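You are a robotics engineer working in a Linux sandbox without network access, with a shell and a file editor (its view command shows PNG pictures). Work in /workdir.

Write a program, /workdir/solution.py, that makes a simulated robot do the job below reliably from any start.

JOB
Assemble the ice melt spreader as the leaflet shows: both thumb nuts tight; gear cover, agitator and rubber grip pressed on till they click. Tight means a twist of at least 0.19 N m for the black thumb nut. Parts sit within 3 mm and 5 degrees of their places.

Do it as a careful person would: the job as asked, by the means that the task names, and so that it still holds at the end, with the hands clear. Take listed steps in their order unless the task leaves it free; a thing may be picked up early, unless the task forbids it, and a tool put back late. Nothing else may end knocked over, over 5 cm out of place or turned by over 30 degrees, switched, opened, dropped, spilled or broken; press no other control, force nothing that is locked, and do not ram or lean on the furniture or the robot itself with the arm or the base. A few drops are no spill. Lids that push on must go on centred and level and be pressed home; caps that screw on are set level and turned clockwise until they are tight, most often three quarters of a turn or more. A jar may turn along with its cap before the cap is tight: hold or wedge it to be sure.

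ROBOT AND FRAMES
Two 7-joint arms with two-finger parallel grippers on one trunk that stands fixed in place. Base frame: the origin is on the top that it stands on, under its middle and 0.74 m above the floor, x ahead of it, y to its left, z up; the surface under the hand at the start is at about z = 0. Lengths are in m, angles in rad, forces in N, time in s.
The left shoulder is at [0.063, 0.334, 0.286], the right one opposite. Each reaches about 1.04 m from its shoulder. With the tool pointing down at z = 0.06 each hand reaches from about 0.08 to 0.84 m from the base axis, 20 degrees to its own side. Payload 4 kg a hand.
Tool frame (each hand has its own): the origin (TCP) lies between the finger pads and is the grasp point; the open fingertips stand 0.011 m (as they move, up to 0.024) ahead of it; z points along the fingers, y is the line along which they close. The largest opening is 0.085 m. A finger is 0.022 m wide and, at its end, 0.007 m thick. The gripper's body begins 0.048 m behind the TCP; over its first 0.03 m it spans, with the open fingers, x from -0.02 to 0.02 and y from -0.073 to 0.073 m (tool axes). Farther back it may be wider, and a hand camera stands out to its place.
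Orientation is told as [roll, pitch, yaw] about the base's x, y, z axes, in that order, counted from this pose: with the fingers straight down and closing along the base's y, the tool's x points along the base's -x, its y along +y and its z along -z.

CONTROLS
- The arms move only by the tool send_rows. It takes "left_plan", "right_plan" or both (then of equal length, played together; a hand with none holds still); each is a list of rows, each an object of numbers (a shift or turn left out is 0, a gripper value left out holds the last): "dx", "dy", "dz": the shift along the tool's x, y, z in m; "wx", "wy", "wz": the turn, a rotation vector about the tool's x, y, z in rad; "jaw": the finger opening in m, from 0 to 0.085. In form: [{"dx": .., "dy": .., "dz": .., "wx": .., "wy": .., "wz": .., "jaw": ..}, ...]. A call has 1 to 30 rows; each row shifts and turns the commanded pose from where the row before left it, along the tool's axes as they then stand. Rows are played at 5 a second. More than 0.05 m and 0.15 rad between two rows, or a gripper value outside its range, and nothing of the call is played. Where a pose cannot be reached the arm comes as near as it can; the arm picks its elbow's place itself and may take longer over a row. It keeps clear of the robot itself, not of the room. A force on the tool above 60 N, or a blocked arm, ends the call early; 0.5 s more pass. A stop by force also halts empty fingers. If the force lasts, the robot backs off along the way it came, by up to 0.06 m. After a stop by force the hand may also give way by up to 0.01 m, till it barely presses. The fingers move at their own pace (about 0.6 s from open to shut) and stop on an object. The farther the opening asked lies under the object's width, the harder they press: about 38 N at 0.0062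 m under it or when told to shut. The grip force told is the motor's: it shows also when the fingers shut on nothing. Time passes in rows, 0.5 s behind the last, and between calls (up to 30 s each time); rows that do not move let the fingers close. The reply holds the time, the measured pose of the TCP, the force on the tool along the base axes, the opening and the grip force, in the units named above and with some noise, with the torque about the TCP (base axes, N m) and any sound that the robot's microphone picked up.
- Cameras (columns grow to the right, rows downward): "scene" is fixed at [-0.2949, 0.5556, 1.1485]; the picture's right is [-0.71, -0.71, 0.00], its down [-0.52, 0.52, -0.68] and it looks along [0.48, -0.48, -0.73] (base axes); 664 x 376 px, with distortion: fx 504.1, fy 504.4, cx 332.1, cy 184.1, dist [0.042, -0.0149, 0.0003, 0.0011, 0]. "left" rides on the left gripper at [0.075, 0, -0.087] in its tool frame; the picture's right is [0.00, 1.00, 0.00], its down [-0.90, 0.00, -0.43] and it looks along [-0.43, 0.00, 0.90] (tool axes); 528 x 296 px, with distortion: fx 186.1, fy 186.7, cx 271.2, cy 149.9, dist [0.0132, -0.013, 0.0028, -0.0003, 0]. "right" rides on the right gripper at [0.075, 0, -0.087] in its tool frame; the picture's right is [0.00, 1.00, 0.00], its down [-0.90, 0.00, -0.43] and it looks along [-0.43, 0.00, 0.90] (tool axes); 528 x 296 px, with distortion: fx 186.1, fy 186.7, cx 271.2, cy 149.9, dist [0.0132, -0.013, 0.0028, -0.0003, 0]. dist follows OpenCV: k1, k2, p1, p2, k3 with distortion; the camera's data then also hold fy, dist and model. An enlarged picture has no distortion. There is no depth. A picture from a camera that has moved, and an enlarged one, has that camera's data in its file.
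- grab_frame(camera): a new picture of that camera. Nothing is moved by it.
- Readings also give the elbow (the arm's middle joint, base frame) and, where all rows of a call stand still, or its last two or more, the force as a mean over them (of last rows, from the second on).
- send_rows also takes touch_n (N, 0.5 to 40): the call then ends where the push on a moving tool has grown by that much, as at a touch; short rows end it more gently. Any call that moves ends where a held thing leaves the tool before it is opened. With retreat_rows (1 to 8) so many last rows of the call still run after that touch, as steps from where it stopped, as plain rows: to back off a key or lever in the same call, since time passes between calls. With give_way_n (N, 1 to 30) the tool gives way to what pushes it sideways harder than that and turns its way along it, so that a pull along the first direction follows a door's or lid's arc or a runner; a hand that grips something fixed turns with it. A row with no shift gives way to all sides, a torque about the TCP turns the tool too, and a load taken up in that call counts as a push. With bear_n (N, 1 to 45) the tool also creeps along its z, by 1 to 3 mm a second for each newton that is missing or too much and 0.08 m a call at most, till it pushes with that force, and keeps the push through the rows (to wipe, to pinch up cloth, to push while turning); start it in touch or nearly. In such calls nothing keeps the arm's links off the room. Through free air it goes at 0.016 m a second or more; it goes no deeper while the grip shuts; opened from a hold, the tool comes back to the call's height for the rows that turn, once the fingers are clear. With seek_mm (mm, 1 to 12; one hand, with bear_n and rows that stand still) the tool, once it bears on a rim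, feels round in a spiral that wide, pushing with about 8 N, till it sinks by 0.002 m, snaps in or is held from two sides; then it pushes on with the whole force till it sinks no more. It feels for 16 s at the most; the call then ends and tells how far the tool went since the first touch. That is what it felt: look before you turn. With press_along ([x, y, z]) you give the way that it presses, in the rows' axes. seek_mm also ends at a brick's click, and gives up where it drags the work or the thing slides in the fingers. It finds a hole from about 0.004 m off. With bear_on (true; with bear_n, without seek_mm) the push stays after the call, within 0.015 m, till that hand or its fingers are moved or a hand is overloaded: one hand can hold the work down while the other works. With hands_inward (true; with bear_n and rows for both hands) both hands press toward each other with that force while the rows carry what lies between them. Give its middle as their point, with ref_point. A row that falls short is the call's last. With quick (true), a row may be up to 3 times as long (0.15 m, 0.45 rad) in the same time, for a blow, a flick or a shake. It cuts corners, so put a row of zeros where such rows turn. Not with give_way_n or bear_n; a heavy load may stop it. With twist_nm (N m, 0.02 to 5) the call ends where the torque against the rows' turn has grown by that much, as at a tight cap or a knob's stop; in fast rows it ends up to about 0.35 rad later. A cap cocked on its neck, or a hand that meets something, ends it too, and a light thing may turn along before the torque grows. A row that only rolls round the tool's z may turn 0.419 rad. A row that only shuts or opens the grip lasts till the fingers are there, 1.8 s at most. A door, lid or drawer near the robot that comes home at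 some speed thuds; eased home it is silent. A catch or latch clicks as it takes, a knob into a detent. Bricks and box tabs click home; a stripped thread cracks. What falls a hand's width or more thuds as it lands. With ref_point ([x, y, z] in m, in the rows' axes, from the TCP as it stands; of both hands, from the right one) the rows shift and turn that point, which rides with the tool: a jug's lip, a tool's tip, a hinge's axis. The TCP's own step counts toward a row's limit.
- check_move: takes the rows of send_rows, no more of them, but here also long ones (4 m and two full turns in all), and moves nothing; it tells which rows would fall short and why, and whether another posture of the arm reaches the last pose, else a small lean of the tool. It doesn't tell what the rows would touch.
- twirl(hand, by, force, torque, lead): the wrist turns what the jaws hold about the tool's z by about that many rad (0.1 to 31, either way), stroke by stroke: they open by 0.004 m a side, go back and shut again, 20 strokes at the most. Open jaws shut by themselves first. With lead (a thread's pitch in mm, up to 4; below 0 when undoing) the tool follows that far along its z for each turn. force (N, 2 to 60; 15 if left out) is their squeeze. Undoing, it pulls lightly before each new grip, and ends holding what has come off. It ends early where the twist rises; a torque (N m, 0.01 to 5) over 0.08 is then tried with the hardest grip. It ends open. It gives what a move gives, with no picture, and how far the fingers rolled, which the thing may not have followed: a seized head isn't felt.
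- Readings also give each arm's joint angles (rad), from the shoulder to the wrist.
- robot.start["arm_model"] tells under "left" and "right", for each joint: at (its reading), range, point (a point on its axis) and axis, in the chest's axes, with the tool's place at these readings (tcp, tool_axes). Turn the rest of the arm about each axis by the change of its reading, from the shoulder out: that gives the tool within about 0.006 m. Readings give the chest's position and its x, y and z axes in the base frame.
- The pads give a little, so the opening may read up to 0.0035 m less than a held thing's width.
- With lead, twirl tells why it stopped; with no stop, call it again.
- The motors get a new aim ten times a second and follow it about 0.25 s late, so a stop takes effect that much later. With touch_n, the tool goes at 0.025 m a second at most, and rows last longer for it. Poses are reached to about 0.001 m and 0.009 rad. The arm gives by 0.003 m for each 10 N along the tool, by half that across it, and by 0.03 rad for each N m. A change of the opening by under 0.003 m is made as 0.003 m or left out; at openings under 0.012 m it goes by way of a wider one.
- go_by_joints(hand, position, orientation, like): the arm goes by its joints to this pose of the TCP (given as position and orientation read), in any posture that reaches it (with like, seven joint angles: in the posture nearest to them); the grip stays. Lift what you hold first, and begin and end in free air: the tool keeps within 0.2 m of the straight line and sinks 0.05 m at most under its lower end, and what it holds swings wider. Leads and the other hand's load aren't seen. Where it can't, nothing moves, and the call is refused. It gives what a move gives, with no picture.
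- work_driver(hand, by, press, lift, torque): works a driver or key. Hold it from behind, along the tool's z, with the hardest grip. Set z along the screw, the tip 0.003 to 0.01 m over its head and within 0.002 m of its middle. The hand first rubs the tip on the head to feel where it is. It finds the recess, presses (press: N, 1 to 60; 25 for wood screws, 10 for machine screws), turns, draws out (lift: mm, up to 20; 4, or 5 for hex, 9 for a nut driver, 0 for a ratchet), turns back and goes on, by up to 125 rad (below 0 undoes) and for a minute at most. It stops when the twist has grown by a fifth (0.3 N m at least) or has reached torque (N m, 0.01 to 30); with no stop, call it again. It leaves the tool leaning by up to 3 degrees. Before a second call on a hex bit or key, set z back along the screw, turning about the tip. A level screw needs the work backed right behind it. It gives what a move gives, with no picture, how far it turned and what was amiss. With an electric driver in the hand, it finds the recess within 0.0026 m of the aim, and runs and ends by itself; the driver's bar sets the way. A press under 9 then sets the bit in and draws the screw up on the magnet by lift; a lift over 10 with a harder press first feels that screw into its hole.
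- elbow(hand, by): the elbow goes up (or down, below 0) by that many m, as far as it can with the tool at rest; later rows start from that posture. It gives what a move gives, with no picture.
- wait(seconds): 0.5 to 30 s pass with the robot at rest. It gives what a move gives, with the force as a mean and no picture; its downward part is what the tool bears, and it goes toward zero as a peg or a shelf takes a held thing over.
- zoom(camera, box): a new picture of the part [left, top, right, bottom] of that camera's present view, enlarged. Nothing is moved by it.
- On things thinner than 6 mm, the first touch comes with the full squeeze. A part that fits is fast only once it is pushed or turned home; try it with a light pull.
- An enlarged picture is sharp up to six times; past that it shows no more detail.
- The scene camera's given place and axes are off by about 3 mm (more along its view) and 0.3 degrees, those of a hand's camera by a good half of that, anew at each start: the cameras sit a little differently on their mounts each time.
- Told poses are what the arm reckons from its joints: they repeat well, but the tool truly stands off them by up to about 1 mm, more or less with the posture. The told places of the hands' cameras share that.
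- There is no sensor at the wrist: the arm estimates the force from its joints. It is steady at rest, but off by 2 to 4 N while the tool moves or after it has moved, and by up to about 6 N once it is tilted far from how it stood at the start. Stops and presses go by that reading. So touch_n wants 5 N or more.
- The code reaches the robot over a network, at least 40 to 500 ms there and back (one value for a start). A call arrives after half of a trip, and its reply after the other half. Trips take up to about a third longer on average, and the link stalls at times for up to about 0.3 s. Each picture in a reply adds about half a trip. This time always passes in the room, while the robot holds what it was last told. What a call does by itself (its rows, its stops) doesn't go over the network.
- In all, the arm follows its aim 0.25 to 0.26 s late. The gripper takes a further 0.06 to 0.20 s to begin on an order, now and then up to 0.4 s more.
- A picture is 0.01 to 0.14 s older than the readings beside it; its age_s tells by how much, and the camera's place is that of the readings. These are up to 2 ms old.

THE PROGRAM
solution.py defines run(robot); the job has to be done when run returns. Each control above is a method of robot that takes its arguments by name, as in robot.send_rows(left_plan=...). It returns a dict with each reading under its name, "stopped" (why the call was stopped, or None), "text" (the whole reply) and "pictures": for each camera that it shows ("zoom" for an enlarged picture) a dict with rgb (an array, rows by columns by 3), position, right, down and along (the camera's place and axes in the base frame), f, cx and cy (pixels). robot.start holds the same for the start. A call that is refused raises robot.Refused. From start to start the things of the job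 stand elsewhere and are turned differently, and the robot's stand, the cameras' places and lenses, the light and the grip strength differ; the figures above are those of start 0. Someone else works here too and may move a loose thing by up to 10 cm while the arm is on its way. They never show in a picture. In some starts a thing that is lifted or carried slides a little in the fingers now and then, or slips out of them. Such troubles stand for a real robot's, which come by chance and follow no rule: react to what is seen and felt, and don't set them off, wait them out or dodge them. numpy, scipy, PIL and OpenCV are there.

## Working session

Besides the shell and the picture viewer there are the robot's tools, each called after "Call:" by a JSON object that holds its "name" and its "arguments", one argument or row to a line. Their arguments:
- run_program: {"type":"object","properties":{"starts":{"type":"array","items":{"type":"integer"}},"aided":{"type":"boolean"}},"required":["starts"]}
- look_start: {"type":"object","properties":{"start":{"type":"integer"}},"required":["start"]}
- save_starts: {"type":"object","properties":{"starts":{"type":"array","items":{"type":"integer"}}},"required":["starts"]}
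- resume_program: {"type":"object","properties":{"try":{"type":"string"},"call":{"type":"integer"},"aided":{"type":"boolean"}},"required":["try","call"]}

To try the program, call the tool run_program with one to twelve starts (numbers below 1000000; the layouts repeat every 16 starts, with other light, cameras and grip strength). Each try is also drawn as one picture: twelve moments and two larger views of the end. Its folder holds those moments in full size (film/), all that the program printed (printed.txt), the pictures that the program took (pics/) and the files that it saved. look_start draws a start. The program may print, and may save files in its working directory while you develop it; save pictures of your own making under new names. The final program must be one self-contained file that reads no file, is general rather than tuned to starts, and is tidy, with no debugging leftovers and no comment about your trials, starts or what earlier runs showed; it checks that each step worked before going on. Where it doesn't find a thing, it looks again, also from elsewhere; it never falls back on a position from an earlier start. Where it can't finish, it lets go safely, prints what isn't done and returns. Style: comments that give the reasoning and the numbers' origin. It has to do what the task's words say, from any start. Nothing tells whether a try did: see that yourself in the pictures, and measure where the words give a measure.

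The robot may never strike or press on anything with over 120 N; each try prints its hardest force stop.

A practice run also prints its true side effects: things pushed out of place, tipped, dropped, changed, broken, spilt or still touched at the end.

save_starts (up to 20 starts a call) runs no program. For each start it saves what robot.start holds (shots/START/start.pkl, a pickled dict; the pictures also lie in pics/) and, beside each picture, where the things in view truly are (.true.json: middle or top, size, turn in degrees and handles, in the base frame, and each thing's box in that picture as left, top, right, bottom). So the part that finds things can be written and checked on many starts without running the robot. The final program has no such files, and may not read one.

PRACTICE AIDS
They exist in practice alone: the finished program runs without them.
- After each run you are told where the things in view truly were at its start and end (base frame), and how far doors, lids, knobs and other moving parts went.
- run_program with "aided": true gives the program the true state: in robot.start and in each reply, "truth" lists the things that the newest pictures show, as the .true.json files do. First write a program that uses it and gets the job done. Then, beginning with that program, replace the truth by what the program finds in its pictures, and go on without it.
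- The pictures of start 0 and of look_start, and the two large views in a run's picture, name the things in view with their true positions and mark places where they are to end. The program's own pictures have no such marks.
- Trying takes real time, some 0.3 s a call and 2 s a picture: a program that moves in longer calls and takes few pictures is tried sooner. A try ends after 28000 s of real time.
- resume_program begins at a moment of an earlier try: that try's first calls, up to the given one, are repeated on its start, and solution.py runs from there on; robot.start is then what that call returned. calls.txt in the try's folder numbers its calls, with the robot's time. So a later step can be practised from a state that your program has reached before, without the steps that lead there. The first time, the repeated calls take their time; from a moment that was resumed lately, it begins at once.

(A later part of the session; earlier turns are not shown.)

```bash
cd /workdir && sed -n 660,905p solution.py
```

```text
def fingertip(jaw):
    """How far the fingertips stand ahead of the TCP: they swing on links of 57.5 mm."""
    return (np.sqrt(57.5 ** 2 - (min(jaw, WIDE) / MM / 2 - 5.5) ** 2) - 33.0) * MM


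def finger_screen(jaw):
    """What the hand hides from its own camera."""
    half, tip = jaw / MM / 2, fingertip(jaw) / MM
    s = Shape().box(-20, 20, -75, 75, -100, -45)
    for side in (-1, 1):
        s.box(-11, 11, side * half, side * (half + 8), tip - 38, tip)
        s.box(-12, 12, side * half, side * (half + 13), tip - 38, tip - 18)
        s.box(-15, 15, side * (half + 1), side * (half + 30), tip - 60, tip - 36)
        s.box(-20, 20, side * min(half, 8), side * 70, -60, tip - 44)
    return s


def pad_shape(jaw):
    """The crisp edges of the two finger pads, by which a hand's camera finds its own mounting."""
    half, tip = jaw / MM / 2, fingertip(jaw) / MM
    s = Shape(1.0)
    for side in (-1, 1):
        s.line((-8, side * (half + 0.1), tip), (8, side * (half + 0.1), tip))
        s.line((-10.85, side * half, tip - 4), (-10.85, side * half, tip - 22))
        for out in (1.6, 6.65):
            s.line((11, side * (half + out), tip - 5), (11, side * (half + out), tip - 36))
        for back in (3.7, 37.5):
            s.line((11, side * (half + 2.3), tip - back), (11, side * (half + 6.3), tip - back))
    return s


@functools.lru_cache(maxsize=None)
def hand_balls(jaw):
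    """Balls (x, y, z, radius in the tool frame) that fill the gripper with its cameras."""
    half, tip = jaw / MM / 2, fingertip(jaw) / MM
    balls = [(0, 0, z, 40) for z in (-112, -135, -160)]
    balls += [(0, y, z, 19) for y in (-26, 0, 26) for z in (-66, -88)]
    balls += [(-42, y, z, 16) for y in (-9, 9) for z in (-90, -108)]
    balls += [(83, y, -96, 20) for y in (-8, 8)] + [(55, 0, -112, 14)]
    balls += [(68, y, -147, 17) for y in (-32, -11, 11, 32)]
    for side in (-1, 1):
        balls += [(x, side * (half + 4), tip - back, 4) for x in (-7, 0, 7) for back in (4, 11, 18, 26)]
        knuckle, crook = np.array([half + 24, tip - 50]), np.array([56 + half / 5, -62 - half / 2])
        chain = [(half + 9, tip - 34), (half + 14, tip - 43)]
        chain += [knuckle + share * (crook - knuckle) for share in (0, 0.33, 0.67, 1)]
        balls += [(x, side * y, z, 9) for x in (-6, 6) for y, z in chain]
        balls += [(x, side * (half + 8), tip - 47, 7) for x in (-13, 13)]
    return np.array(balls) * MM


class Kinematics:
    """One arm's joints, from the model in the robot's first reply."""

    def __init__(self, model, chest):
        self.limits = np.array(model['range'], float)
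        self.points = apply(chest, model['point'])
        self.axes = unit(np.array(model['axis'], float)) @ chest[:3, :3].T
        axes = Rotation.from_matrix(np.array(model['tool_axes'], float).T).as_matrix()
        self.tool = chest @ pose(axes, model['tcp'])
        # Turning every joint back by its reading gives the arm at zero: straight up.
        self.tool, self.points, self.axes = self.forward(-np.array(model['at'], float))
        self.shoulder = np.r_[self.points[0, :2], self.points[1, 2]]
        self.upper, self.fore = np.diff(self.points[1::2, 2])
        self.hand = self.tool[2, 3] - self.points[5, 2]
        self.signs = np.sign(self.axes[:, 1] + self.axes[:, 2])

    def forward(self, q):
        """The tool's pose, and a point and the direction of each joint's axis."""
        R, t = np.eye(3), np.zeros(3)
        points, axes = np.empty((7, 3)), np.empty((7, 3))
        for i in range(7):
            points[i], axes[i] = R @ self.points[i] + t, R @ self.axes[i]
            R = R @ cv2.Rodrigues(self.axes[i] * q[i])[0]
            t = points[i] - R @ self.points[i]
        return pose(R, t) @ self.tool, points, axes

    def jacobian(self, q):
        """The tool's pose, and how it shifts and turns with each joint."""
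        tool, points, axes = self.forward(q)
        return tool, np.c_[np.cross(axes, tool[:3, 3] - points), axes].T

    def following(self, q, move):
        """The postures on the way as rows move the tool (in its own frame). The robot shares a move among all
        joints, sparing the last one a little, so that even a roll swings the elbow out by 4 cm a radian."""
        share, goal = np.array([1, 1, 1, 1, 1, 1, 0.8]), self.forward(q)[0] @ move
        for left in range(5, 0, -1):
            tool, J = self.jacobian(q)
            q = q + share * (np.linalg.pinv(J * share) @ np.r_[(goal - tool)[:3, 3], rotvec(goal @ inv(tool))]) / left
            yield q

    def solve(self, T, margin=0.1):
        """The elbow-up posture (joint 3 at zero) that puts the tool at T, or None."""
        wrist = T[:3, 3] - self.hand * T[:3, 2] - self.shoulder
        span = norm(wrist)
        bend = (span ** 2 - self.upper ** 2 - self.fore ** 2) / (2 * self.upper * self.fore)
        if not -0.9 < bend < 0.985:
            return None
        bend = np.arccos(bend)
        azimuth = np.arctan2(wrist[1], wrist[0])
        rise = np.arccos(wrist[2] / span) - np.arctan2(self.fore * np.sin(bend), self.upper + self.fore * np.cos(bend))
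        rest = inv(turn(z=azimuth) @ turn(y=rise + bend)) @ T @ inv(self.tool)
        q = np.array([azimuth, rise, 0, bend, bearing(rest), lean(rest), roll(rest)]) * self.signs
        # The links are set off sideways by a few millimetres, which Newton steps take up.
        for _ in range(3):
            now, J = self.jacobian(q)
            error = np.r_[T[:3, 3] - now[:3, 3], cv2.Rodrigues(T[:3, :3] @ now[:3, :3].T)[0].ravel()]
            J = J * [1, 1, 0, 1, 1, 1, 1]
            q = q + np.linalg.solve(J.T @ J + 1e-5 * np.eye(7), J.T @ error)
        q = wrap(q)
        # The elbow's bend does not depend on where the robot puts the elbow, so it needs less margin.
        margin = margin * np.array([1, 1, 1, 0.3, 1, 1, 1])
        within = np.all((q > self.limits[:, 0] + margin) & (q < self.limits[:, 1] - margin))
        # A wrist that is nearly straight would have to spin to follow small moves.
        return q if within and abs(q[5]) > 0.3 and norm(error) < 0.005 else None

    def link_balls(self, q):
        """The tool's pose, and balls that fill the upper arm, the forearm and the wrist."""
        tool, points, _ = self.forward(q)
        flange = apply(tool, (0, 0, -0.17))
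        links = ((points[1], points[3], 9, 0.055), (points[3], points[5], 7, 0.05), (points[5], flange, 4, 0.045))
        return tool, np.vstack([np.c_[np.linspace(a, b, count), np.full(count, r)] for a, b, count, r in links])


# ---------------------------------------------------------------- moving

class Trouble(Exception):
    """A step did not go as it should; it is tried again from what is then seen."""


class Askew(Trouble):
    """The part sits so badly in the fingers that it has to be put down and taken anew."""


class Refusal(Trouble):
    """The robot would not make a move."""


MISHAPS = (Trouble, ValueError, cv2.error)      # a picture that shows next to nothing may leave a fit without data


class Thing:
    """Something in the room, with its pose once that is known."""

    lost = False

    def __init__(self, name, shape, margin=2 * MM):
        self.name, self.shape, self.margin = name, shape, margin
        self.pose = None
        self.set_shape(shape)

    def set_shape(self, shape):
        self.shape, self.outline, self.corners = shape, shape.outline(), np.vstack(shape.solids())
        self.middle = (self.outline.min(0) + self.outline.max(0)) / 2
        self.radius = np.linalg.norm(self.outline - self.middle, axis=1).max() + 5 * MM

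    def centre(self, T=None):
        return apply(self.pose if T is None else T, self.middle)


class Room:
    """All that the hands must keep off."""

    def __init__(self):
        self.things = []
        self.wall = None        # a pose on the table's far edge whose x axis points into the wall

    def clearance(self, balls, skip=()):
        """The least free space around these balls, less each obstacle's margin; 0.05 m at most."""
        centres, radii = balls[:, :3], balls[:, 3]
        # Only the fingertips have any business near the table.
        least = min(0.05, np.min(centres[:, 2] - radii - 0.2 * (radii - 4 * MM)))
        if self.wall is not None:
            # A shelf juts out from the wall to 0.11 m before the table's edge, from 0.55 m up.
            # The wall's direction is taken from the leaflet, which stands askew by up to 5 degrees;
            # the 2 cm of free air on all long ways cover part of that doubt.
            local = apply(inv(self.wall), centres)
            ahead = -local[:, 0] - np.maximum(0.08 * np.abs(local[:, 1]) - 0.02, 0)
            before, below = ahead - 0.115, 0.54 - centres[:, 2]
            shelf = np.hypot(np.maximum(before, 0), np.maximum(below, 0)) + np.minimum(np.maximum(before, below), 0)
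            least = min(least, np.min(np.minimum(ahead + 0.01, shelf) - radii))
        for thing in self.things:
            if thing.pose is None or thing in skip:
                continue
            near = np.linalg.norm(centres - thing.centre(), axis=1) - radii - thing.radius - thing.margin < least
            if near.any():
                gaps = thing.shape.distance(apply(inv(thing.pose), centres[near])) - radii[near]
                least = min(least, gaps.min() - thing.margin)
        return least


def gap(a, b):
    """The least distance between two sets of balls."""
    return float(np.min(cdist(a[:, :3], b[:, :3]) - a[:, 3:] - b[:, 3]))


class Hand:
    """One arm with its gripper and camera."""

    def __init__(self, robot, name, room):
        self.robot, self.name, self.room, self.other = robot, name, room, None
        start = robot.start
        chest = pose(np.array(start['chest axes'], float).T, start['chest position'])
        self.arm = Kinematics(start['arm_model'][name], chest)
        column = Thing(name + ' column', Shape().tube(47, 0, 335), 6 * MM)
        column.pose = shift(*self.arm.shoulder[:2])
        self.column = column
        self.shoulder = np.r_[self.arm.shoulder, 0.06][None]       # a ball that stays even when the arm leans away
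        room.things.append(column)
        self.lens = View(start['pictures'][name])
        self.held, self.hold = None, None   # the part in the fingers, and its pose in the tool frame
        self.grasp, self.first_hold = None, None    # the hold as it was planned, and as it first came out
        self.calibrated, self.refused = False, []   # refused: postures, each with that of the other arm
        self.way_back = None                        # where the tool stood before a move that was blocked
        self.note(start)
        self.aim, self.jaw, self.settled = self.tool, WIDE, True
        self.mount = inv(self.tool) @ self.lens.pose        # the camera's pose in the tool frame

    # -- readings

    def note(self, reply):
        self.reply = reply
        angles = Rotation.from_euler('xyz', reply[self.name + '_orientation'])
        self.tool = pose(angles.as_matrix(), reply[self.name + '_position']) @ DOWN
        self.q = np.array(reply[self.name + '_joint angles'], float)
        self.width = reply[self.name + '_width']
        self.twist = reply[self.name + '_torque'][2]
        if self.held:
            self.held.pose = self.tool @ self.hold

    def call(self, control, **arguments):
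        try:
            reply = getattr(self.robot, control)(**arguments)
        except self.robot.Refused as refusal:
            raise Refusal(f'the {self.name} arm refused {control}: {refusal}') from None
        # A snap is told once, in whichever reply comes next; a picture's reply has no readings.
        if self.held and 'snap' in reply.get('heard', ''):
            self.held.clicked = True
        before = self.tool
        if control not in ('grab_frame', 'zoom'):
            self.note(reply)
            self.other.note(reply)
            self.settled = False
        if 'blocked' in str(reply.get('stopped')):
            self.aim, self.way_back = self.tool, before
            raise Trouble(f'the {self.name} arm was blocked')
```

```bash
cd /workdir && python3 dev/final.py && wc -l solution.py && sed -n 905,1200p solution.py
```

```text
undefined set()
unused set()
attributes never read {'reply'}
  in twin unused set() {'T'}
  in usable unused set() {'hold'}
  in misses unused set() {'T'}
  in squeezed unused set() {'width', 'direction'}
  in asides unused set() {'guide'}
  in asides unused set() {'guide'}
2732 lines; 0 over 120
2731 solution.py
            raise Trouble(f'the {self.name} arm was blocked')
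        # The jaws are told to go well under a part's width, and only the part keeps them from it.
        if self.held and self.width < self.jaw + 1.2 * MM:
            part, self.held, self.aim = self.held, None, self.tool
            part.fall()
            raise Trouble(f'the {part.name} has slipped out')
        return reply

    def settle(self):
        """The arm creeps on by some 0.5 mm after a call has returned."""
        if not self.settled:
            self.call('wait', seconds=0.5)
        self.settled = True

    # -- looking

    def screens(self, tool, jaw, load=None):
        """What hides the room from the hand's camera: the fingers and a load (shape, pose in the tool)."""
        return [(finger_screen(jaw), tool)] + ([(load[0], tool @ load[1])] if load else [])

    def held_shape(self):
        return self.held.squeezed(self.hold[1, :3], self.width)

    def load(self):
        return (self.held_shape(), self.hold) if self.held else None

    def camera(self, tool, jaw, load=None):
        """The camera as it would be with the tool there."""
        return Camera(tool @ self.mount, self.lens.f, self.lens.centre, self.lens.size,
                      self.screens(tool, jaw, load))

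    def look(self, points=None, border=0.0):
        """A new picture: the whole view, or enlarged to hold these points with a border around."""
        self.settle()
        if points is None:
            picture = self.call('grab_frame', camera=self.name)['pictures'][self.name]
        else:
            box = zoom_box(self.camera(self.tool, self.width), points, border)
            picture = self.call('zoom', camera=self.name, box=box)['pictures']['zoom']
        # The camera's told place stands about 1 mm off the tool's, so it is reckoned from the tool.
        view = View(picture, self.tool @ self.mount, self.screens(self.tool, self.width, self.load()))
        return view

    def calibrate(self):
        """Finds how the camera truly sits on the hand, from the empty fingers that it sees."""
        if self.calibrated or self.held:
            return
        pads = pad_shape(self.width)
        views = [self.look(apply(self.tool, (0, side * (self.width / 2 + 3 * MM), -0.008)), 0.018) for side in (-1, 1)]
        for view in views:
            view.screens = []
        eye = views[0].pose
        guess = sweep(views, pads, [self.tool], grid(8 * MM, 0.7 * MM, np.eye(3)), 0.7 * MM)[0][1]
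        T = refine(views, pads, guess, (2 * MM,) * 3 + (0.004,) * 3, eye, reach=1 * MM)
        if support(views, pads, T)[0] > 0.8:
            self.mount, self.calibrated = inv(T) @ eye, True

    # -- checking moves beforehand

    def balls(self, q, jaw):
        """The tool's pose and the balls of the arm; the first three lie at its own column."""
        tool, links = self.arm.link_balls(q)
        hand = hand_balls(round(jaw, 3))
        return tool, np.vstack([links, np.c_[apply(tool, hand[:, :3]), hand[:, 3]]])

    def cargo(self):
        return self.held and (self.held, self.hold)

    def clearance(self, q, jaw, skip=(), load=None, avoid=None):
        """The least free space around the arm, and around a load (thing, pose in the tool), in posture q."""
        tool, balls = self.balls(q, jaw)
        skip = [*skip, self.held]
        least = min(self.room.clearance(balls[9:], skip), self.room.clearance(balls[:9], skip + [self.column]),
                    gap(balls[16:], balls[:7]))
        if load:
            points = apply(tool @ load[1], load[0].outline)
            points = np.c_[points, np.full(len(points), 4 * MM)]
            least = min(least, self.room.clearance(points, skip + [load[0]]), gap(points, balls[:9]))
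            balls = np.vstack([balls, points])
        if avoid is not None:
            least = min(least, gap(balls, avoid) - 0.02)
        return least

    def line_clearance(self, poses, jaw, skip=()):
        """The least free space along straight moves through poses; negative if the arm can't follow."""
        least, last = 1.0, None
        for A, B in zip(poses, poses[1:]):
            count = 2 + int(norm(B[:3, 3] - A[:3, 3]) / 0.025)
            for share in np.linspace(0, 1, count)[(0 if last is None else 1):]:
                # The margin leaves room for the elbow, which wanders a little in straight moves.
                q = self.arm.solve(between(A, B, share), 0.15)
                if q is None or (last is not None and np.abs(q - last).max() > 1.0):
                    return -1.0
                least, last = min(least, self.clearance(q, jaw, skip, avoid=self.other.shoulder)), q
                if least < 0:
                    return least
        return least

    def free_share(self, move, least):
        """What share of a move by rows leaves the arm's links this much room, or as much as they have."""
        now, *later = (self.room.clearance(self.balls(q, self.width)[1][:16], [self.column, self.held])
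                       for q in (self.q, *self.arm.following(self.q, move)))
        return np.cumprod(np.array(later) > min(least, now - 2 * MM)).mean()

    # -- moves

    def move(self, goal, step=0.03, jaw=None, still=0, **options):
        """Goes straight to goal, in rows of at most step, and stands still for some rows more."""
        start = self.aim
        # The robot does not feel the room with its links till they lean on it. The balls are some 10 mm too fat.
        if self.free_share(inv(start) @ goal, -5 * MM) < 1:
            raise Trouble(f'the {self.name} arm has no room to move')
        # A row may turn by 0.15 rad at most, and a call may have 30 rows.
        length, angle = norm(goal[:3, 3] - start[:3, 3]), norm(rotvec(inv(start) @ goal))
        count = max(1, int(np.ceil(max(length / step, angle / 0.1))))
        poses = [between(start, goal, i / count) for i in range(count + 1)]
        rows = [dict(zip(('dx', 'dy', 'dz', 'wx', 'wy', 'wz'), np.r_[D[:3, 3], rotvec(D)].tolist()))
                for D in (inv(A) @ B for A, B in zip(poses, poses[1:]))] + [{'dz': 0.0}] * still
        if jaw is not None:
            rows[0]['jaw'] = self.jaw = float(jaw)
        for first in range(0, len(rows), 30):
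            reply = self.call('send_rows', **{self.name + '_plan': rows[first:first + 30]}, **options)
            if reply['stopped']:
                break
        # Rows count from the commanded pose; a stop or a press sets that to where the tool is.
        self.aim = self.tool if reply['stopped'] or 'bear_n' in options else goal
        self.settled = still >= 3 and not reply['stopped']
        return reply

    def reach(self, goal, step=5 * MM, point=(0, 0, 0), within=1.5 * MM, force=8):
        """Goes straight to goal through free air, and corrects until this point of the tool is there."""
        for attempt in range(4):
            if self.move(goal, step, still=3, touch_n=force)['stopped']:
                raise Trouble(f'the {self.name} hand met something')
            miss = apply(self.tool, point) - apply(goal, point)
            twist = rotvec(self.tool @ inv(goal))
            if norm(miss) > 12 * MM or norm(twist) > 0.1:
                self.aim = self.tool
                raise Trouble(f'the {self.name} arm fell short')
            if norm(miss[:2]) < within and abs(miss[2]) < 1.5 * MM and norm(twist) < 0.012:
                break
            # The arm lands on a grid of about 1 mm and 0.01 rad, so a full correction overshoots.
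            if attempt < 3:
                self.aim = pose(turn(*twist * (norm(twist) > 0.009))[:3, :3] @ goal[:3, :3], goal[:3, 3] + 0.7 * miss)

    def jaws(self, opening):
        self.jaw = float(np.clip(opening, 0, WIDE))
        return self.call('send_rows', **{self.name + '_plan': [{'jaw': self.jaw}, {'dz': 0.0}, {'dz': 0.0}]})

    def room_to_roll(self, angle):
        """How much of this roll of the tool the arm has room for. While the wrist is far from its middle,
        the robot lets the elbow sink aside with each roll, so that is raised again where room runs short."""
        if self.free_share(turn(z=angle), 10 * MM) < 1:
            self.call('elbow', hand=self.name, by=0.1)
        return angle * max(self.free_share(turn(z=angle), 10 * MM), 0.2)

    def follow(self, path):
        """Goes by the joints through these postures."""
        for end in path:
            # Short legs leave the robot no choice of its own about the way between.
            count = 1 + int(np.abs((end - self.q) * (1, 1, 1, 0.8, 0.6, 0.6, 0.25)).max() / 0.9)
            for q in np.linspace(self.q, end, count + 1)[1:]:
                self.leg(q)

    def leg(self, q, splits=2):
        """Goes to the posture q. Where the robot finds no way there, it often finds one for each half."""
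        goal = self.arm.forward(q)[0]
        angles = Rotation.from_matrix((goal @ DOWN)[:3, :3]).as_euler('xyz')
        try:
            reply = self.call('go_by_joints', hand=self.name, position=goal[:3, 3].tolist(),
                              orientation=angles.tolist(), like=q.tolist())
        except Refusal:
            if not splits:
                self.refused.append((q, self.other.q))
                raise
            self.leg((self.q + q) / 2, splits - 1)
            return self.leg(q, splits - 1)
        if reply['stopped'] or norm(self.tool[:3, 3] - goal[:3, 3]) > 0.01:
            self.aim = self.tool
            raise Trouble(f'the {self.name} arm was stopped on its way: {reply["stopped"]}')
        self.aim = goal

    def rests(self):
        """Postures with the hand high, all round: from leaning right back to hanging 0.4 m out, and
        stretched upward, which gets an arm past the shelf where its shoulder stands close to the wall."""
        bends = ((-0.85, 1.7, 1.85), (-0.35, 2.1, 1.39), (-0.05, 1.95, 1.24), (0.3, 1.55, 1.29), (-0.55, 0.6, 0.4))
        return [np.array([azimuth, rise, 0, bend, 0, flex, 0]) * self.arm.signs
                for azimuth in np.arange(-165, 166, 15) * DEG for rise, bend, flex in bends]

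    def route(self, goal, other, air=0.02):
        """The shortest chain of postures to goal through free air, with the other arm in posture other."""
        avoid = self.other.balls(other, self.other.width)[1]
        refused = [q for q, theirs in self.refused if norm(theirs - other) < 0.3]

        @functools.lru_cache(None)
        def room(q):
            return self.clearance(np.array(q), self.width, load=self.cargo(), avoid=avoid)

        ends = [(self.arm.forward(q)[0], room(tuple(q))) for q in (self.q, goal)]

        def roomy(q):
            """So much free air; less only close to an end of the way that has less itself."""
            tool = self.arm.forward(q)[0][:3, 3]
            if any(norm(q - bad) < min(0.2, 0.5 * norm(self.q - bad)) for bad in refused):
                return False
            return room(tuple(q)) >= min([air] + [left - 2 * MM + 0.15 * norm(tool - T[:3, 3]) for T, left in ends])

        def free(a, b):
            count = 2 + int(np.abs((b - a) * (0.8, 0.8, 0.5, 0.6, 0.3, 0.3, 0.12)).max() / 0.02)
            return all(roomy(a + (b - a) * i / count) for i in sorted(range(1, count), key=lambda i: -(i & -i)))

        if norm(goal - self.q) < 0.02 or free(self.q, goal):
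            return [goal]
        # Near the ends the hand may have to rise or duck, and a stretched arm has to draw in for that.
        nearby = [self.arm.solve(shift(*back * unit((self.arm.shoulder - T[:3, 3]) * (1, 1, 0)) + z * UP) @ T)
                  for T, _ in ends for back in (0, 0.12, 0.25) for z in (-0.04, 0.05, 0.11, 0.2)]
        nodes = np.array([self.q, goal] + [q for q in nearby + self.rests() if q is not None and roomy(q)])
        lengths = 0.3 + np.linalg.norm((nodes[:, None] - nodes) * (1, 1, 1, 1, 0.5, 0.5, 0.15), axis=2)
        lengths[0, 1], good = np.inf, set()
        # Legs are checked only once the shortest chain uses them.
        for _ in range(500):
            before = dijkstra(lengths, indices=0, return_predecessors=True)[1]
            if before[1] < 0:
                break
            chain = [1]
            while chain[0] != 0:
                chain.insert(0, before[chain[0]])
            for leg in zip(chain, chain[1:]):
                if leg not in good and not free(*nodes[list(leg)]):
                    lengths[leg] = lengths[leg[::-1]] = np.inf
                    break
                good.add(leg)
            else:
                return list(nodes[chain[1:]])
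        return None

    def retreats(self, postures):
        """Where this arm may wait while the other one takes these postures, the best place first.
        None stands for where it is."""
        wanted = np.vstack([self.other.balls(q, WIDE)[1][::2] for q in postures])
        present = self.other.balls(self.other.q, WIDE)[1]

        def room(q):
            """The shoulder cannot get out of the way, so the free space counts only farther out."""
            balls = self.balls(q, self.width)[1]
            return min(gap(balls[3:], wanted), 0.06 + 3 * gap(balls[1:3], wanted))

        # Each arm keeps to its own side, where it is seldom in the way.
        spots = [(min(room(q), 0.16) - 0.1 * abs(q[1] + 0.85) - 0.03 * abs(q[0]) - 0.1 * (abs(q[3]) < 1), q)
                 for q in self.rests() if room(q) > 0.05 and self.clearance(q, self.width, avoid=present) > 0.02]
        # Neighbours tend to fail alike, so only places that differ are kept.
        chosen = []
        for _, q in sorted(spots, key=FIRST, reverse=True):
            chosen += [q] * all(norm(q - kept) > 0.7 for kept in chosen)
        return [None] * (room(self.q) > 0.09) + chosen[:8]

    def travel(self, T, later=()):
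        """Goes to the pose T through free air; the other arm makes way for it and for later poses."""
        wanted = [self.arm.solve(pose) for pose in (T, *later)]
        if wanted[0] is None:
            raise Trouble(f'the {self.name} arm cannot reach its goal')
        # Once it carries a part, no other hand can go in its stead, so in the end less air has to do.
        for attempt, air in enumerate([0.02, 0.02] + [0.01] * bool(self.held)):
            for spot in self.other.retreats([q for q in wanted if q is not None]):
                mine = self.route(wanted[0], self.other.q if spot is None else spot, air)
                theirs = [] if spot is None or mine is None else self.other.route(spot, self.q)
                if mine is not None and theirs is not None:
                    # The robot has its own idea of a free way; where it refuses one, the next is tried.
                    with contextlib.suppress(Refusal):
                        self.other.follow(theirs)
                        return self.follow(mine)
            # The arms may block each other; then this one draws in first.
            paths = (self.route(spot, self.other.q) for spot in self.retreats([self.other.q]) if spot is not None)
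            self.follow([] if attempt else next(filter(None, paths), []))
        raise Refusal(f'the {self.name} arm finds no free way')


def strain(hand, q):
    """A cost for postures near the ends of the joints' ranges, or with the arm stretched or folded."""
    free = np.minimum(q - hand.arm.limits[:, 0], hand.arm.limits[:, 1] - q)
    return float(6 * np.sum(np.maximum(0.6 - free, 0) ** 2) + 0.5 * (abs(q[3]) - 1.7) ** 2)


def zoom_box(camera, points, border):
    """The part of the camera's view that holds these points; beyond six times it gains no detail."""
    pixels = camera.project(np.atleast_2d(points))
    low, high = np.clip(pixels.min(0), 0, camera.size), np.clip(pixels.max(0), 0, camera.size)
    span = high - low + 2 * border / camera.pixel(np.mean(np.atleast_2d(points), axis=0))
    half = camera.size / 2 * np.clip((span / camera.size).max(), 1 / 6, 0.98)
    middle = np.clip((low + high) / 2, half, camera.size - half)
    return np.r_[middle - half, middle + half].tolist()


# ---------------------------------------------------------------- how each part is taken

PAD = 11 * MM       # half the width of a finger
```

```bash
cd /workdir && grep -n "\.reply" solution.py; sed -n 1200,1620p solution.py
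```

```text
881:        self.reply = reply
PAD = 11 * MM       # half the width of a finger
HOVER = 0.09        # the hand's height over a grasp when it takes its first close look
# A spiral of offsets that covers a circle of 1.2 mm evenly; the middle is tried twice, with a look between.
DITHER = np.array([turn(z=2.4 * i)[:3, 0] * 0.4 * MM * np.sqrt(max(i - 1, 0)) for i in range(11)])


# The tool's pose in the part's frame, the width between the fingers, how poor a choice it is, and
# whether the part can be put in with it or only carried.
Grasp = collections.namedtuple('Grasp', 'pose width cost fits')


def pinch(tilt, width, tips):
    """The tool's pose on a vertical hub at the origin, leaning by tilt degrees about the line along
    which the fingers close, with their lowest corner at the height tips (mm)."""
    T = turn(y=tilt * DEG) @ DOWN
    tip, side = fingertip(width), -np.sign(T[2, 0])
    contact, corner = apply(T, [(side * PAD * abs(np.sin(tilt * DEG)), 0, tip - 5 * MM), (side * PAD, 0, tip)])
    return shift(-contact[0], 0, tips * MM - corner[2]) @ T


def crosswise(tilt, side, width, depth, along, corner=0):
    """The tool's pose across a part that lies with its x axis down. The fingers lean by tilt degrees
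    toward the part's -z end and reach depth mm below its axis; their ends lie at z = along mm, or with
    corner = -1 the corner nearer that end does."""
    T = turn(y=(90 + tilt) * DEG) @ turn(z=np.pi * (side < 0))
    ends = apply(T, [(side * PAD, 0, fingertip(width)), (-side * PAD, 0, fingertip(width))])
    lowest = ends[ends[:, 0].argmax()]
    at = ends[0] if corner else (lowest[0], 0, lowest[2] if abs(tilt) > 20 else ends[:, 2].mean())
    return shift(*(np.array([depth, 0, along]) * MM - at)) @ T


def round_place(z0, z1, width):
    """A place to pinch: points midway between the fingers, so spaced that ten of them make a firm hold,
    the direction in which the fingers close (None: any way across the z axis), and the width."""
    return np.arange(z0 + 0.5, z1)[:, None] * MM * UP, None, width * MM


def flat_place(xs, ys, zs, direction, width, T=np.eye(4)):
    return apply(T, np.array(list(itertools.product(xs, ys, zs))) * MM), T[:3, :3] @ direction, width * MM


class Loose(Thing):
    """A thing that stands loose on the table. It has this colour, and it looks the same again after a
    turn by period degrees (0: after any turn)."""

    plain = 0.72        # the share of its edges that tells it from anything else on the table
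    play = (0.7 * MM, 0.004)        # the doubt in its height and its lean while it lies as usual

    def __init__(self, name, shape, colour, period):
        super().__init__(name, shape)
        self.colour, self.period = colour, period * DEG
        self.lost = True                # it has to be looked for; its last pose tells where to begin
        self.fallen = False             # it may lie any way up
        self.fitted = None              # its pose in the body's frame once it is mounted there
        self.lead = 0.0                 # by what share of its edges its pose has beaten the look-alike

    def mark(self):
        """The points that enclose what has its colour."""
        return self.outline

    def rests(self):
        """The ways in which it may lie on the table, as poses at the origin."""
        return [np.eye(4)]

    def spins(self, rest):
        """Headings to try for it, so close that none of its points moves by over 8 mm between two."""
        period = self.period if lean(rest) < 0.1 else 2 * np.pi
        step = 15 * DEG if self.fallen else min(8 * MM / self.radius, 15 * DEG)
        return np.linspace(0, period, 1 + int(period / step), endpoint=False)

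    def freedom(self):
        """How far a fit may move it from a fair guess."""
        height, tilt = (1.5 * MM, 0.05) if self.fallen else self.play
        return 3 * MM, 3 * MM, height, tilt, tilt, 0.1

    def fit_frame(self, T):
        return shift(*self.centre(T))

    def hover(self):
        return HOVER

    def opening(self, grasp):
        """How far the fingers are opened to take it; within the assembly there is little room."""
        return min(grasp.width + (18 if self.fitted is None else 9) * MM, WIDE)

    def twin(self, T):
        """Another pose in which it looks much like it does at T, if there is one."""
        return None


class Body(Loose):
    placed = False      # whether it has been pushed to a better stand, or needs none
    plain = 0.68        # it has many edges, so chance matches fewer of them

    def twin(self, T):
        return T @ turn(z=np.pi)

    def grasps(self):
        """It can be pushed over the table by the gearbox's flat sides."""
        width = 68 * MM
        return [Grasp(shift(x * MM) @ turn(z=yaw) @ pinch(tilt, width, 38), width, abs(tilt) / 15 + abs(x) / 20, False)
                for x in (-6, 0, 6) for yaw in (0, np.pi) for tilt in (0, 12, -12, 24, -24)]


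class Part(Loose):
    """A part that stands on the table and is taken from above by a round hub.

    seat is its pose in the body's frame. width is the hub's, tips the fingertips' height on the part,
    and guides the heights above its seat at which it meets a shaft, post or rim (all in millimetres)."""

    stands = True
    swing = 0.0         # how far the hand rolls to and fro at the seat
    dip = 4.5 * MM      # how far it is lowered past a guide before it counts as through
    tilts = (0, 15, -15, 30, -30, 45, -45)

    def __init__(self, name, shape, colour, period, seat, width, tips, guides, clicks=False, on_spindle=False):
        super().__init__(name, shape, colour, period)
        self.seat, self.clicks, self.on_spindle = seat, clicks, on_spindle
        self.width, self.tips, self.guides = width * MM, tips, np.array(guides) * MM
        self.clicked = False

    def is_on(self):
        """Whether it is so far on that it is only to be set right, since pulling might lift the body."""
        height = np.inf if self.fitted is None else self.fitted[2, 3] - self.seat[2, 3]
        return self.clicked or height < (self.guides[-1] - 1.5 * MM if self.clicks else 5 * MM)

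    def usable(self, hold):
        """Whether it can be put in while it has this pose in the tool frame."""
        return True

    def grasps(self):
        return [Grasp(turn(z=yaw) @ pinch(tilt, self.width, self.tips), self.width, abs(tilt) / 15, True)
                for tilt in self.tilts for yaw in np.arange(24) * 15 * DEG]

    def seats(self):
        """The poses in the body's frame that all count as its seat."""
        return [self.seat @ turn(z=a) for a in np.arange(0, 2 * np.pi - 1e-6, self.period or 15 * DEG)]

    def asides(self, guide):
        """Where it is tried at a guide, one after the other, as offsets in its own frame. The spindle's
        chamfer finds a hole from 1.5 mm off, so the tries may lie farther apart there."""
        return DITHER * (2.5 if self.on_spindle and guide == self.guides[0] else 1)

    def misses(self, T):
        """Other poses in which it may have come to rest when it was meant to take the pose T."""
        return []

    def lying(self, T):
        """Its pose when it lies as usual on the bare table, at the place and heading of T."""
        return upright(*T[:2, 3], heading(T))

    def squeezed(self, direction, width):
        """Its shape between fingers that close along this direction and stand so far apart."""
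        return self.shape

    # -- after a fall

    def fall(self):
        self.lost, self.fallen, self.fitted, self.pose = True, True, None, self.lying(self.pose)

    def resting(self, tilt, spin=0.0):
        """The pose at the origin in which it touches the table, with this lean and this roll."""
        T = turn(y=tilt) @ turn(z=spin)
        return raised(T, -apply(T, self.corners)[:, 2].min())

    def tumbles(self):
        """Poses in which it touches the table, about 15 degrees apart."""
        step = 15 * DEG
        counts = {tilt: max(1, round(self.period * np.sin(tilt) / step)) for tilt in np.arange(13) * step}
        return [self.resting(tilt, self.period * i / count) for tilt, count in counts.items() for i in range(count)]

    def tipped(self, T):
        """By what angle it is tipped from lying as usual, at the pose T."""
        usual = self.lying(T)
        return np.arccos(min(T[2, :3] @ usual[2, :3], 1)) if self.period else abs(lean(T) - lean(usual))

    def bulk(self):
        """Points spread evenly through its solids."""
        points = np.random.default_rng(0).uniform(self.corners.min(0), self.corners.max(0), (20000, 3))
        return points[self.shape.distance(points) == 0][:1000]

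    def outcome(self, T):
        """By what angle it ends tipped if it is let go at the pose T, and topples till its middle lies lowest."""
        up, arms = T[2, :3], self.bulk.mean(0) - self.corners
        for _ in range(40):
            tries = unit(up + grid(0.06, 0.03, np.eye(3)))
            up = tries[(arms @ tries.T).max(0).argmin()]
        return round(self.tipped(self.resting(np.arccos(up[2]), np.arctan2(up[1], -up[0]))), 1)

    def stages(self, T):
        """The ways to put it down from the pose T, the best first: as usual, part of the way there (leaning
        so little that it tips upright, or on its side), and lastly just as it is."""
        spins = [roll(T), *np.arange(0, 2 * np.pi, np.pi / (2 if self.period else 4))]
        sides = [self.resting(tilt * DEG, spin) for tilt in (30, 55, 90) for spin in spins]
        nearer = [side for side in sides if max(self.tipped(side), self.outcome(side)) < self.tipped(T) - 0.3]
        return [self.lying(T), *sorted(nearer, key=self.outcome), self.resting(lean(T), roll(T))]

    def places(self):
        return [round_place(0, self.corners[:, 2].max() / MM, self.width / MM)]

    def turning(self, A, B):
        """Grasps that suit it both at the pose A and at the pose B. The fingers close along a line that
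        is nearly level at both, and the hand leans by about half of the turn at each, 66 degrees at most."""
        downs, found = -np.array([A[2, :3], B[2, :3]]), []
        around = [turn(z=roll(A) + angle)[1, :3] for angle in np.arange(24) * 15 * DEG]
        for points, direction, width in self.places():
            for y in around if direction is None else (direction, -direction):
                skew, middle = np.abs(downs @ y).max(), unit(np.cross(y, np.cross(downs.sum(0), y)))
                for angle in (0, 12, -12, 24, -24) if skew < 0.45 else ():
                    z = apply(turn(*y * angle * DEG), middle)
                    tilt = np.arccos(min(1, (downs @ z).min()))
                    if tilt < 66 * DEG:
                        axes = pose(np.c_[np.cross(y, z), y, z])
                        found += self.pinches(Grasp(axes, width, tilt / (30 * DEG) + 5 * skew, False), points, downs)
        return found

    def pinches(self, grasp, points, downs):
        """The grasp, shifted to where it holds these points best, or nothing. With each of the directions
        in downs pointing down, the fingers stay off the table and the hand comes down clear of the part."""
        local, half = points @ grasp.pose[:3, :3], self.opening(grasp) / 2
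        tips = local.mean(0) + grid(np.ptp(local, axis=0).max() / 2 + 18 * MM, 2 * MM, np.eye(3)[::2])
        across, behind = local[:, 0] - tips[:, :1], tips[:, 2:] - local[:, 2]
        held = (np.abs(across) < PAD - MM) & (behind > MM) & (behind < 30 * MM)
        count = held.sum(1)
        # The best hold has its points in the middle of the pads, 8 mm behind their ends.
        astray = np.hypot((across * held).sum(1), ((behind - 8 * MM) * held).sum(1)) / np.maximum(count, 1)
        costs = 3 * np.maximum(1 - count / min(10, len(points)), 0) + astray / (15 * MM)
        own = downs @ grasp.pose[:3, :3]
        room = (self.corners @ downs.T).max(0) - tips @ own.T - np.abs(own) @ (PAD, half + 8 * MM, 0)
        good = np.flatnonzero((room.min(1) > 1.5 * MM) & (count >= min(4, len(points))))
        shut, wide = hand_balls(round(grasp.width + 6 * MM, 3)), hand_balls(round(2 * half, 3))
        for i in good[np.argsort(costs[good])]:
            T = grasp.pose @ shift(*tips[i] - fingertip(grasp.width) * UP)
            # The higher the hand, the less well does it know where the part is.
            way = [(shut, T, 1.5 * MM)] + [(wide, shift(*-down * height) @ T, min(1.5 * MM + 0.1 * height, 4 * MM))
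                                           for height in np.arange(0, HOVER, 8 * MM) for down in downs]
            if all(np.all(self.shape.distance(apply(at, balls[:, :3])) > balls[:, 3] + air) for balls, at, air in way):
                return [grasp._replace(pose=T, cost=grasp.cost + costs[i])]
        return []


class Spindle(Part):
    """It cannot stand by itself. Once it has left its holder, it goes in straight from where it lies."""

    def fall(self):
        self.set_shape(spindle_shape((10, 19)))
        self.plain, self.play = 0.62, (0.7 * MM, 0.01)      # bare steel mirrors the table
        super().fall()

    def lying(self, T):
        """It lies on its gear and on its upper end."""
        return upright(*T[:2, 3], bearing(T)) @ self.resting(94.5 * DEG, roll(T))

    def places(self):
        return [round_place(z - 8, z + 8, 8) for z in (50, 70, 90)]

    def grasps(self):
        if lean(self.pose) < 1:
            return super().grasps()
        erecting = [grasp._replace(fits=True) for grasp in self.turning(self.pose, np.eye(4))]
        return self.turning(self.pose, self.pose) + erecting


class Cover(Part):
    """Its boss twists in the fingers at the first touch, and the skirt fits within a degree only. So it
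    is taken across its flat sides, by a hand that leans out of the spindle's way."""

    def grasps(self):
        sides = [Grasp(shift(x * MM) @ turn(z=yaw) @ pinch(tilt, 68 * MM, 9), 68 * MM,
                       abs(x - 5) / 15 + abs(tilt) / 40, True)
                 for x in (-9, -3, 3, 9, 15, 21) for yaw in (0, np.pi) for tilt in (12, -12, 20, -20, 28, -28, 36, -36)]
        return sides + [grasp._replace(cost=grasp.cost + 5) for grasp in super().grasps()]

    def places(self):
        heights = range(2, 25, 4)
        return [flat_place(range(-8, 22, 4), [0], heights, (0, 1, 0), 68), round_place(27, 36, 22),
                flat_place([7.2], [-18, -14, -10, 10, 14, 18], heights, (1, 0, 0), 72.4)]

    def twin(self, T):
        return nudge(T, (0, 0, 0, 0, 0, np.pi), T @ shift(*self.middle))


class Nut(Part):
    """The wrist can turn it only if the fingers stand along its axis."""

    plain = 0.62        # its knurled rim is no clean edge
    swing = 1.2

    def grasps(self):
        return [grasp._replace(fits=grasp.cost == 0) for grasp in super().grasps()]

    def is_on(self):
        return self.fitted is not None and self.fitted[2, 3] - self.seat[2, 3] < self.guides[0] + 2 * MM

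    def hover(self):
        """Up on its stud it may stand at the end of the arm's reach."""
        return 0.05 if self.is_on() else HOVER

    def usable(self, hold):
        return lean(hold @ DOWN) < 4 * DEG and norm(hold[:2, 3]) < 2.5 * MM


class FlowDisc(Part):
    def places(self):
        return [round_place(0, 3, 50), round_place(3, 19, 16.6)]


class Agitator(Part):
    def places(self):
        return [round_place(8, 18, 16.8), flat_place([0], [0], range(1, 8), (1, 0, 0), 44)]


class Hopper(Part):
    """It is wider than the jaws open, so they pinch the wall of its rim."""

    def grasps(self):
        return [Grasp(turn(z=yaw) @ shift(y=side * 60.5 * MM) @ pinch(tilt, self.width, self.tips), self.width,
                      abs(tilt) / 15, True)
                for tilt in self.tilts[:5] for side in (-1, 1) for yaw in np.arange(24) * 15 * DEG]

    def places(self):
        return [round_place(0, 14, 64)] + [flat_place([0], [60.5], np.arange(62, 80, 1.5), (0, 1, 0), 3, turn(z=a))
                                           for a in np.arange(24) * 15 * DEG]


class Crank(Part):
    """It is taken by the flat sides of its arm: anywhere else the hand would meet the body's posts."""

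    play = (1.5 * MM, 0.05)
    stands = False
    dip = 8 * MM        # its collars meet the gearbox's wall first, and its axle the notches 3 mm lower

    def mark(self):
        return self.outline[self.outline[:, 2] > 68 * MM]       # only its knob is red

    def rests(self):
        return [self.lying(turn(y=90 * DEG)), shift(z=50 * MM) @ turn(y=90 * DEG)]

    def lying(self, T):
        """Out of its rest it lies on its gear and its knob, and its axle rises by 21 degrees."""
        return upright(*T[:2, 3], bearing(T), 18.5 * MM) @ turn(y=69 * DEG)

    def asides(self, guide):
        """The round axle finds the notches by itself, but the collars leave the wall only 1.2 mm a side."""
        return np.array([0, -0.9, 0.9, 0])[:, None] * (0, 0, MM)

    def stages(self, T):
        """Let go part of the way there, it rolls over onto its side."""
        return [self.lying(T), self.resting(lean(T), roll(T))]

    def misses(self, T):
        """It may lie in the fork with a collar on top of the wall."""
        return [nudge(T, (0, 0, 0, 0, 9 * DEG, 0), T @ shift(z=52 * MM))]

    def grasps(self):
        # With side 1 the camera looks down on the gear. The pad's corner stays 3 mm off the fork.
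        found = [Grasp(crosswise(tilt, side, self.width, 14, 58.5, -1), self.width,
                       abs(tilt - 20) / 15 + 1.5 * (side < 0), True)
                 for tilt in (0, 10, 20, 30, 40) for side in (1, -1)]
        # Just to move it, the round sleeve on its axle allows the hand to lean any way.
        return found + [Grasp(turn(z=spin * DEG) @ crosswise(tilt, side, self.width, 10, 37), self.width,
                              1 + abs(tilt - 20) / 20 + abs(spin) / 20, False)
                        for tilt in (-25, -10, 5, 20, 35, 50) for side in (1, -1) for spin in (0, -18, 18, -35, 35)]

    def places(self):
        gear = grid(18 * MM, 2.5 * MM) + 2.75 * MM * UP
        return [round_place(27, 46, 14.5), (gear, UP, 5.5 * MM)]


class Grip(Part):
    """It lies on its side (its x axis down) and has to stand, so the tool leans halfway at both ends."""

    play = (0.7 * MM, 0.01)
    stands = False

    def rests(self):
        return [self.lying(turn(y=90 * DEG))]

    def lying(self, T):
        return upright(*T[:2, 3], bearing(T), 14.5 * MM) @ turn(y=90 * DEG)

    def twin(self, T):
        return nudge(T, (0, 0, 0, np.pi, 0, 0), T @ shift(*self.middle))

    def asides(self, guide):
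        """Its mouth is far from the fingers. Its place is known to 1 mm between them, but only to 3 mm
        along x, which is the way it swivels and the way the camera looks."""
        return MM * np.array([(0, 0, 0), (0, 0, 0), (1.6, 0, 0), (-1.6, 0, 0), (3, 0, 0), (0.8, 0.9, 0), (0.8, -0.9, 0),
                              (-3, 0, 0), (2.4, -0.7, 0), (-1, 0.7, 0), (4.2, 0.3, 0)])

    def squeezed(self, direction, width):
        """The hollow rubber goes oval over its whole length."""
        return Group([(self.shape, pose(np.eye(3) - (1 - width / (29.4 * MM)) * np.outer(direction, direction)))])

    def grasps(self):
        # Only a hold near the closed end keeps the hand above the body while the grip is pressed home.
        return [Grasp(turn(z=spin * DEG) @ crosswise(tilt, side, self.width, 5.5 if spin else 11.5, along), self.width,
                      abs(tilt - 45) / 20 + (60 - along) / 30 + abs(spin) / 15 + 0.5 * (side < 0),
                      tilt > 20 and along > 40)
                for tilt in (45, 35, 55, 25, 10, -10, -30) for along in (60, 45, 28) for side in (1, -1)
                for spin in (0, -15, 15)]


def part_list():
    """The parts in the leaflet's order."""

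    def at(z, xy=(0, 0)):
        return shift(xy[0] * MM, xy[1] * MM, z * MM)

    return [
        Spindle('gear spindle', spindle_shape(), 'plain', 30, at(25.2), 8, 92, [9.8]),
        Crank('gear crank', crank_shape(), 'red', 360, at(50, (15.25, 0)) @ turn(y=90 * DEG), 14.5, 0, [11.5]),
        Cover('gear cover', cover_shape(), 'plain', 360, at(50), 22, 27.8, [68.5, 6], clicks=True, on_spindle=True),
        Part('spinner disc', spinner_shape(), 'orange', 90, at(86), 20, 12.5, [56.5], on_spindle=True),
        Part('hopper deck', deck_shape(), 'plain', 180, at(110), 57, 6.5, [32, 12], on_spindle=True),
        *[Nut('black thumb nut', nut_shape(), 'plain', 0, at(114, stud), 25, 3, [8]) for stud in STUDS],
        FlowDisc('flow disc', flow_disc_shape(), 'yellow', 180, at(114), 16.6, 8, [28], on_spindle=True),
        Agitator('agitator', agitator_shape(), 'red', 180, at(133), 16.8, 9, [9], clicks=True, on_spindle=True),
        Grip('rubber grip', grip_shape(), 'plain', 0, at(28, GRIP_POST), 28, 0, [83], clicks=True),
        Hopper('hopper', hopper_shape(), 'blue', 0, at(114), 3, 65, [13]),
```

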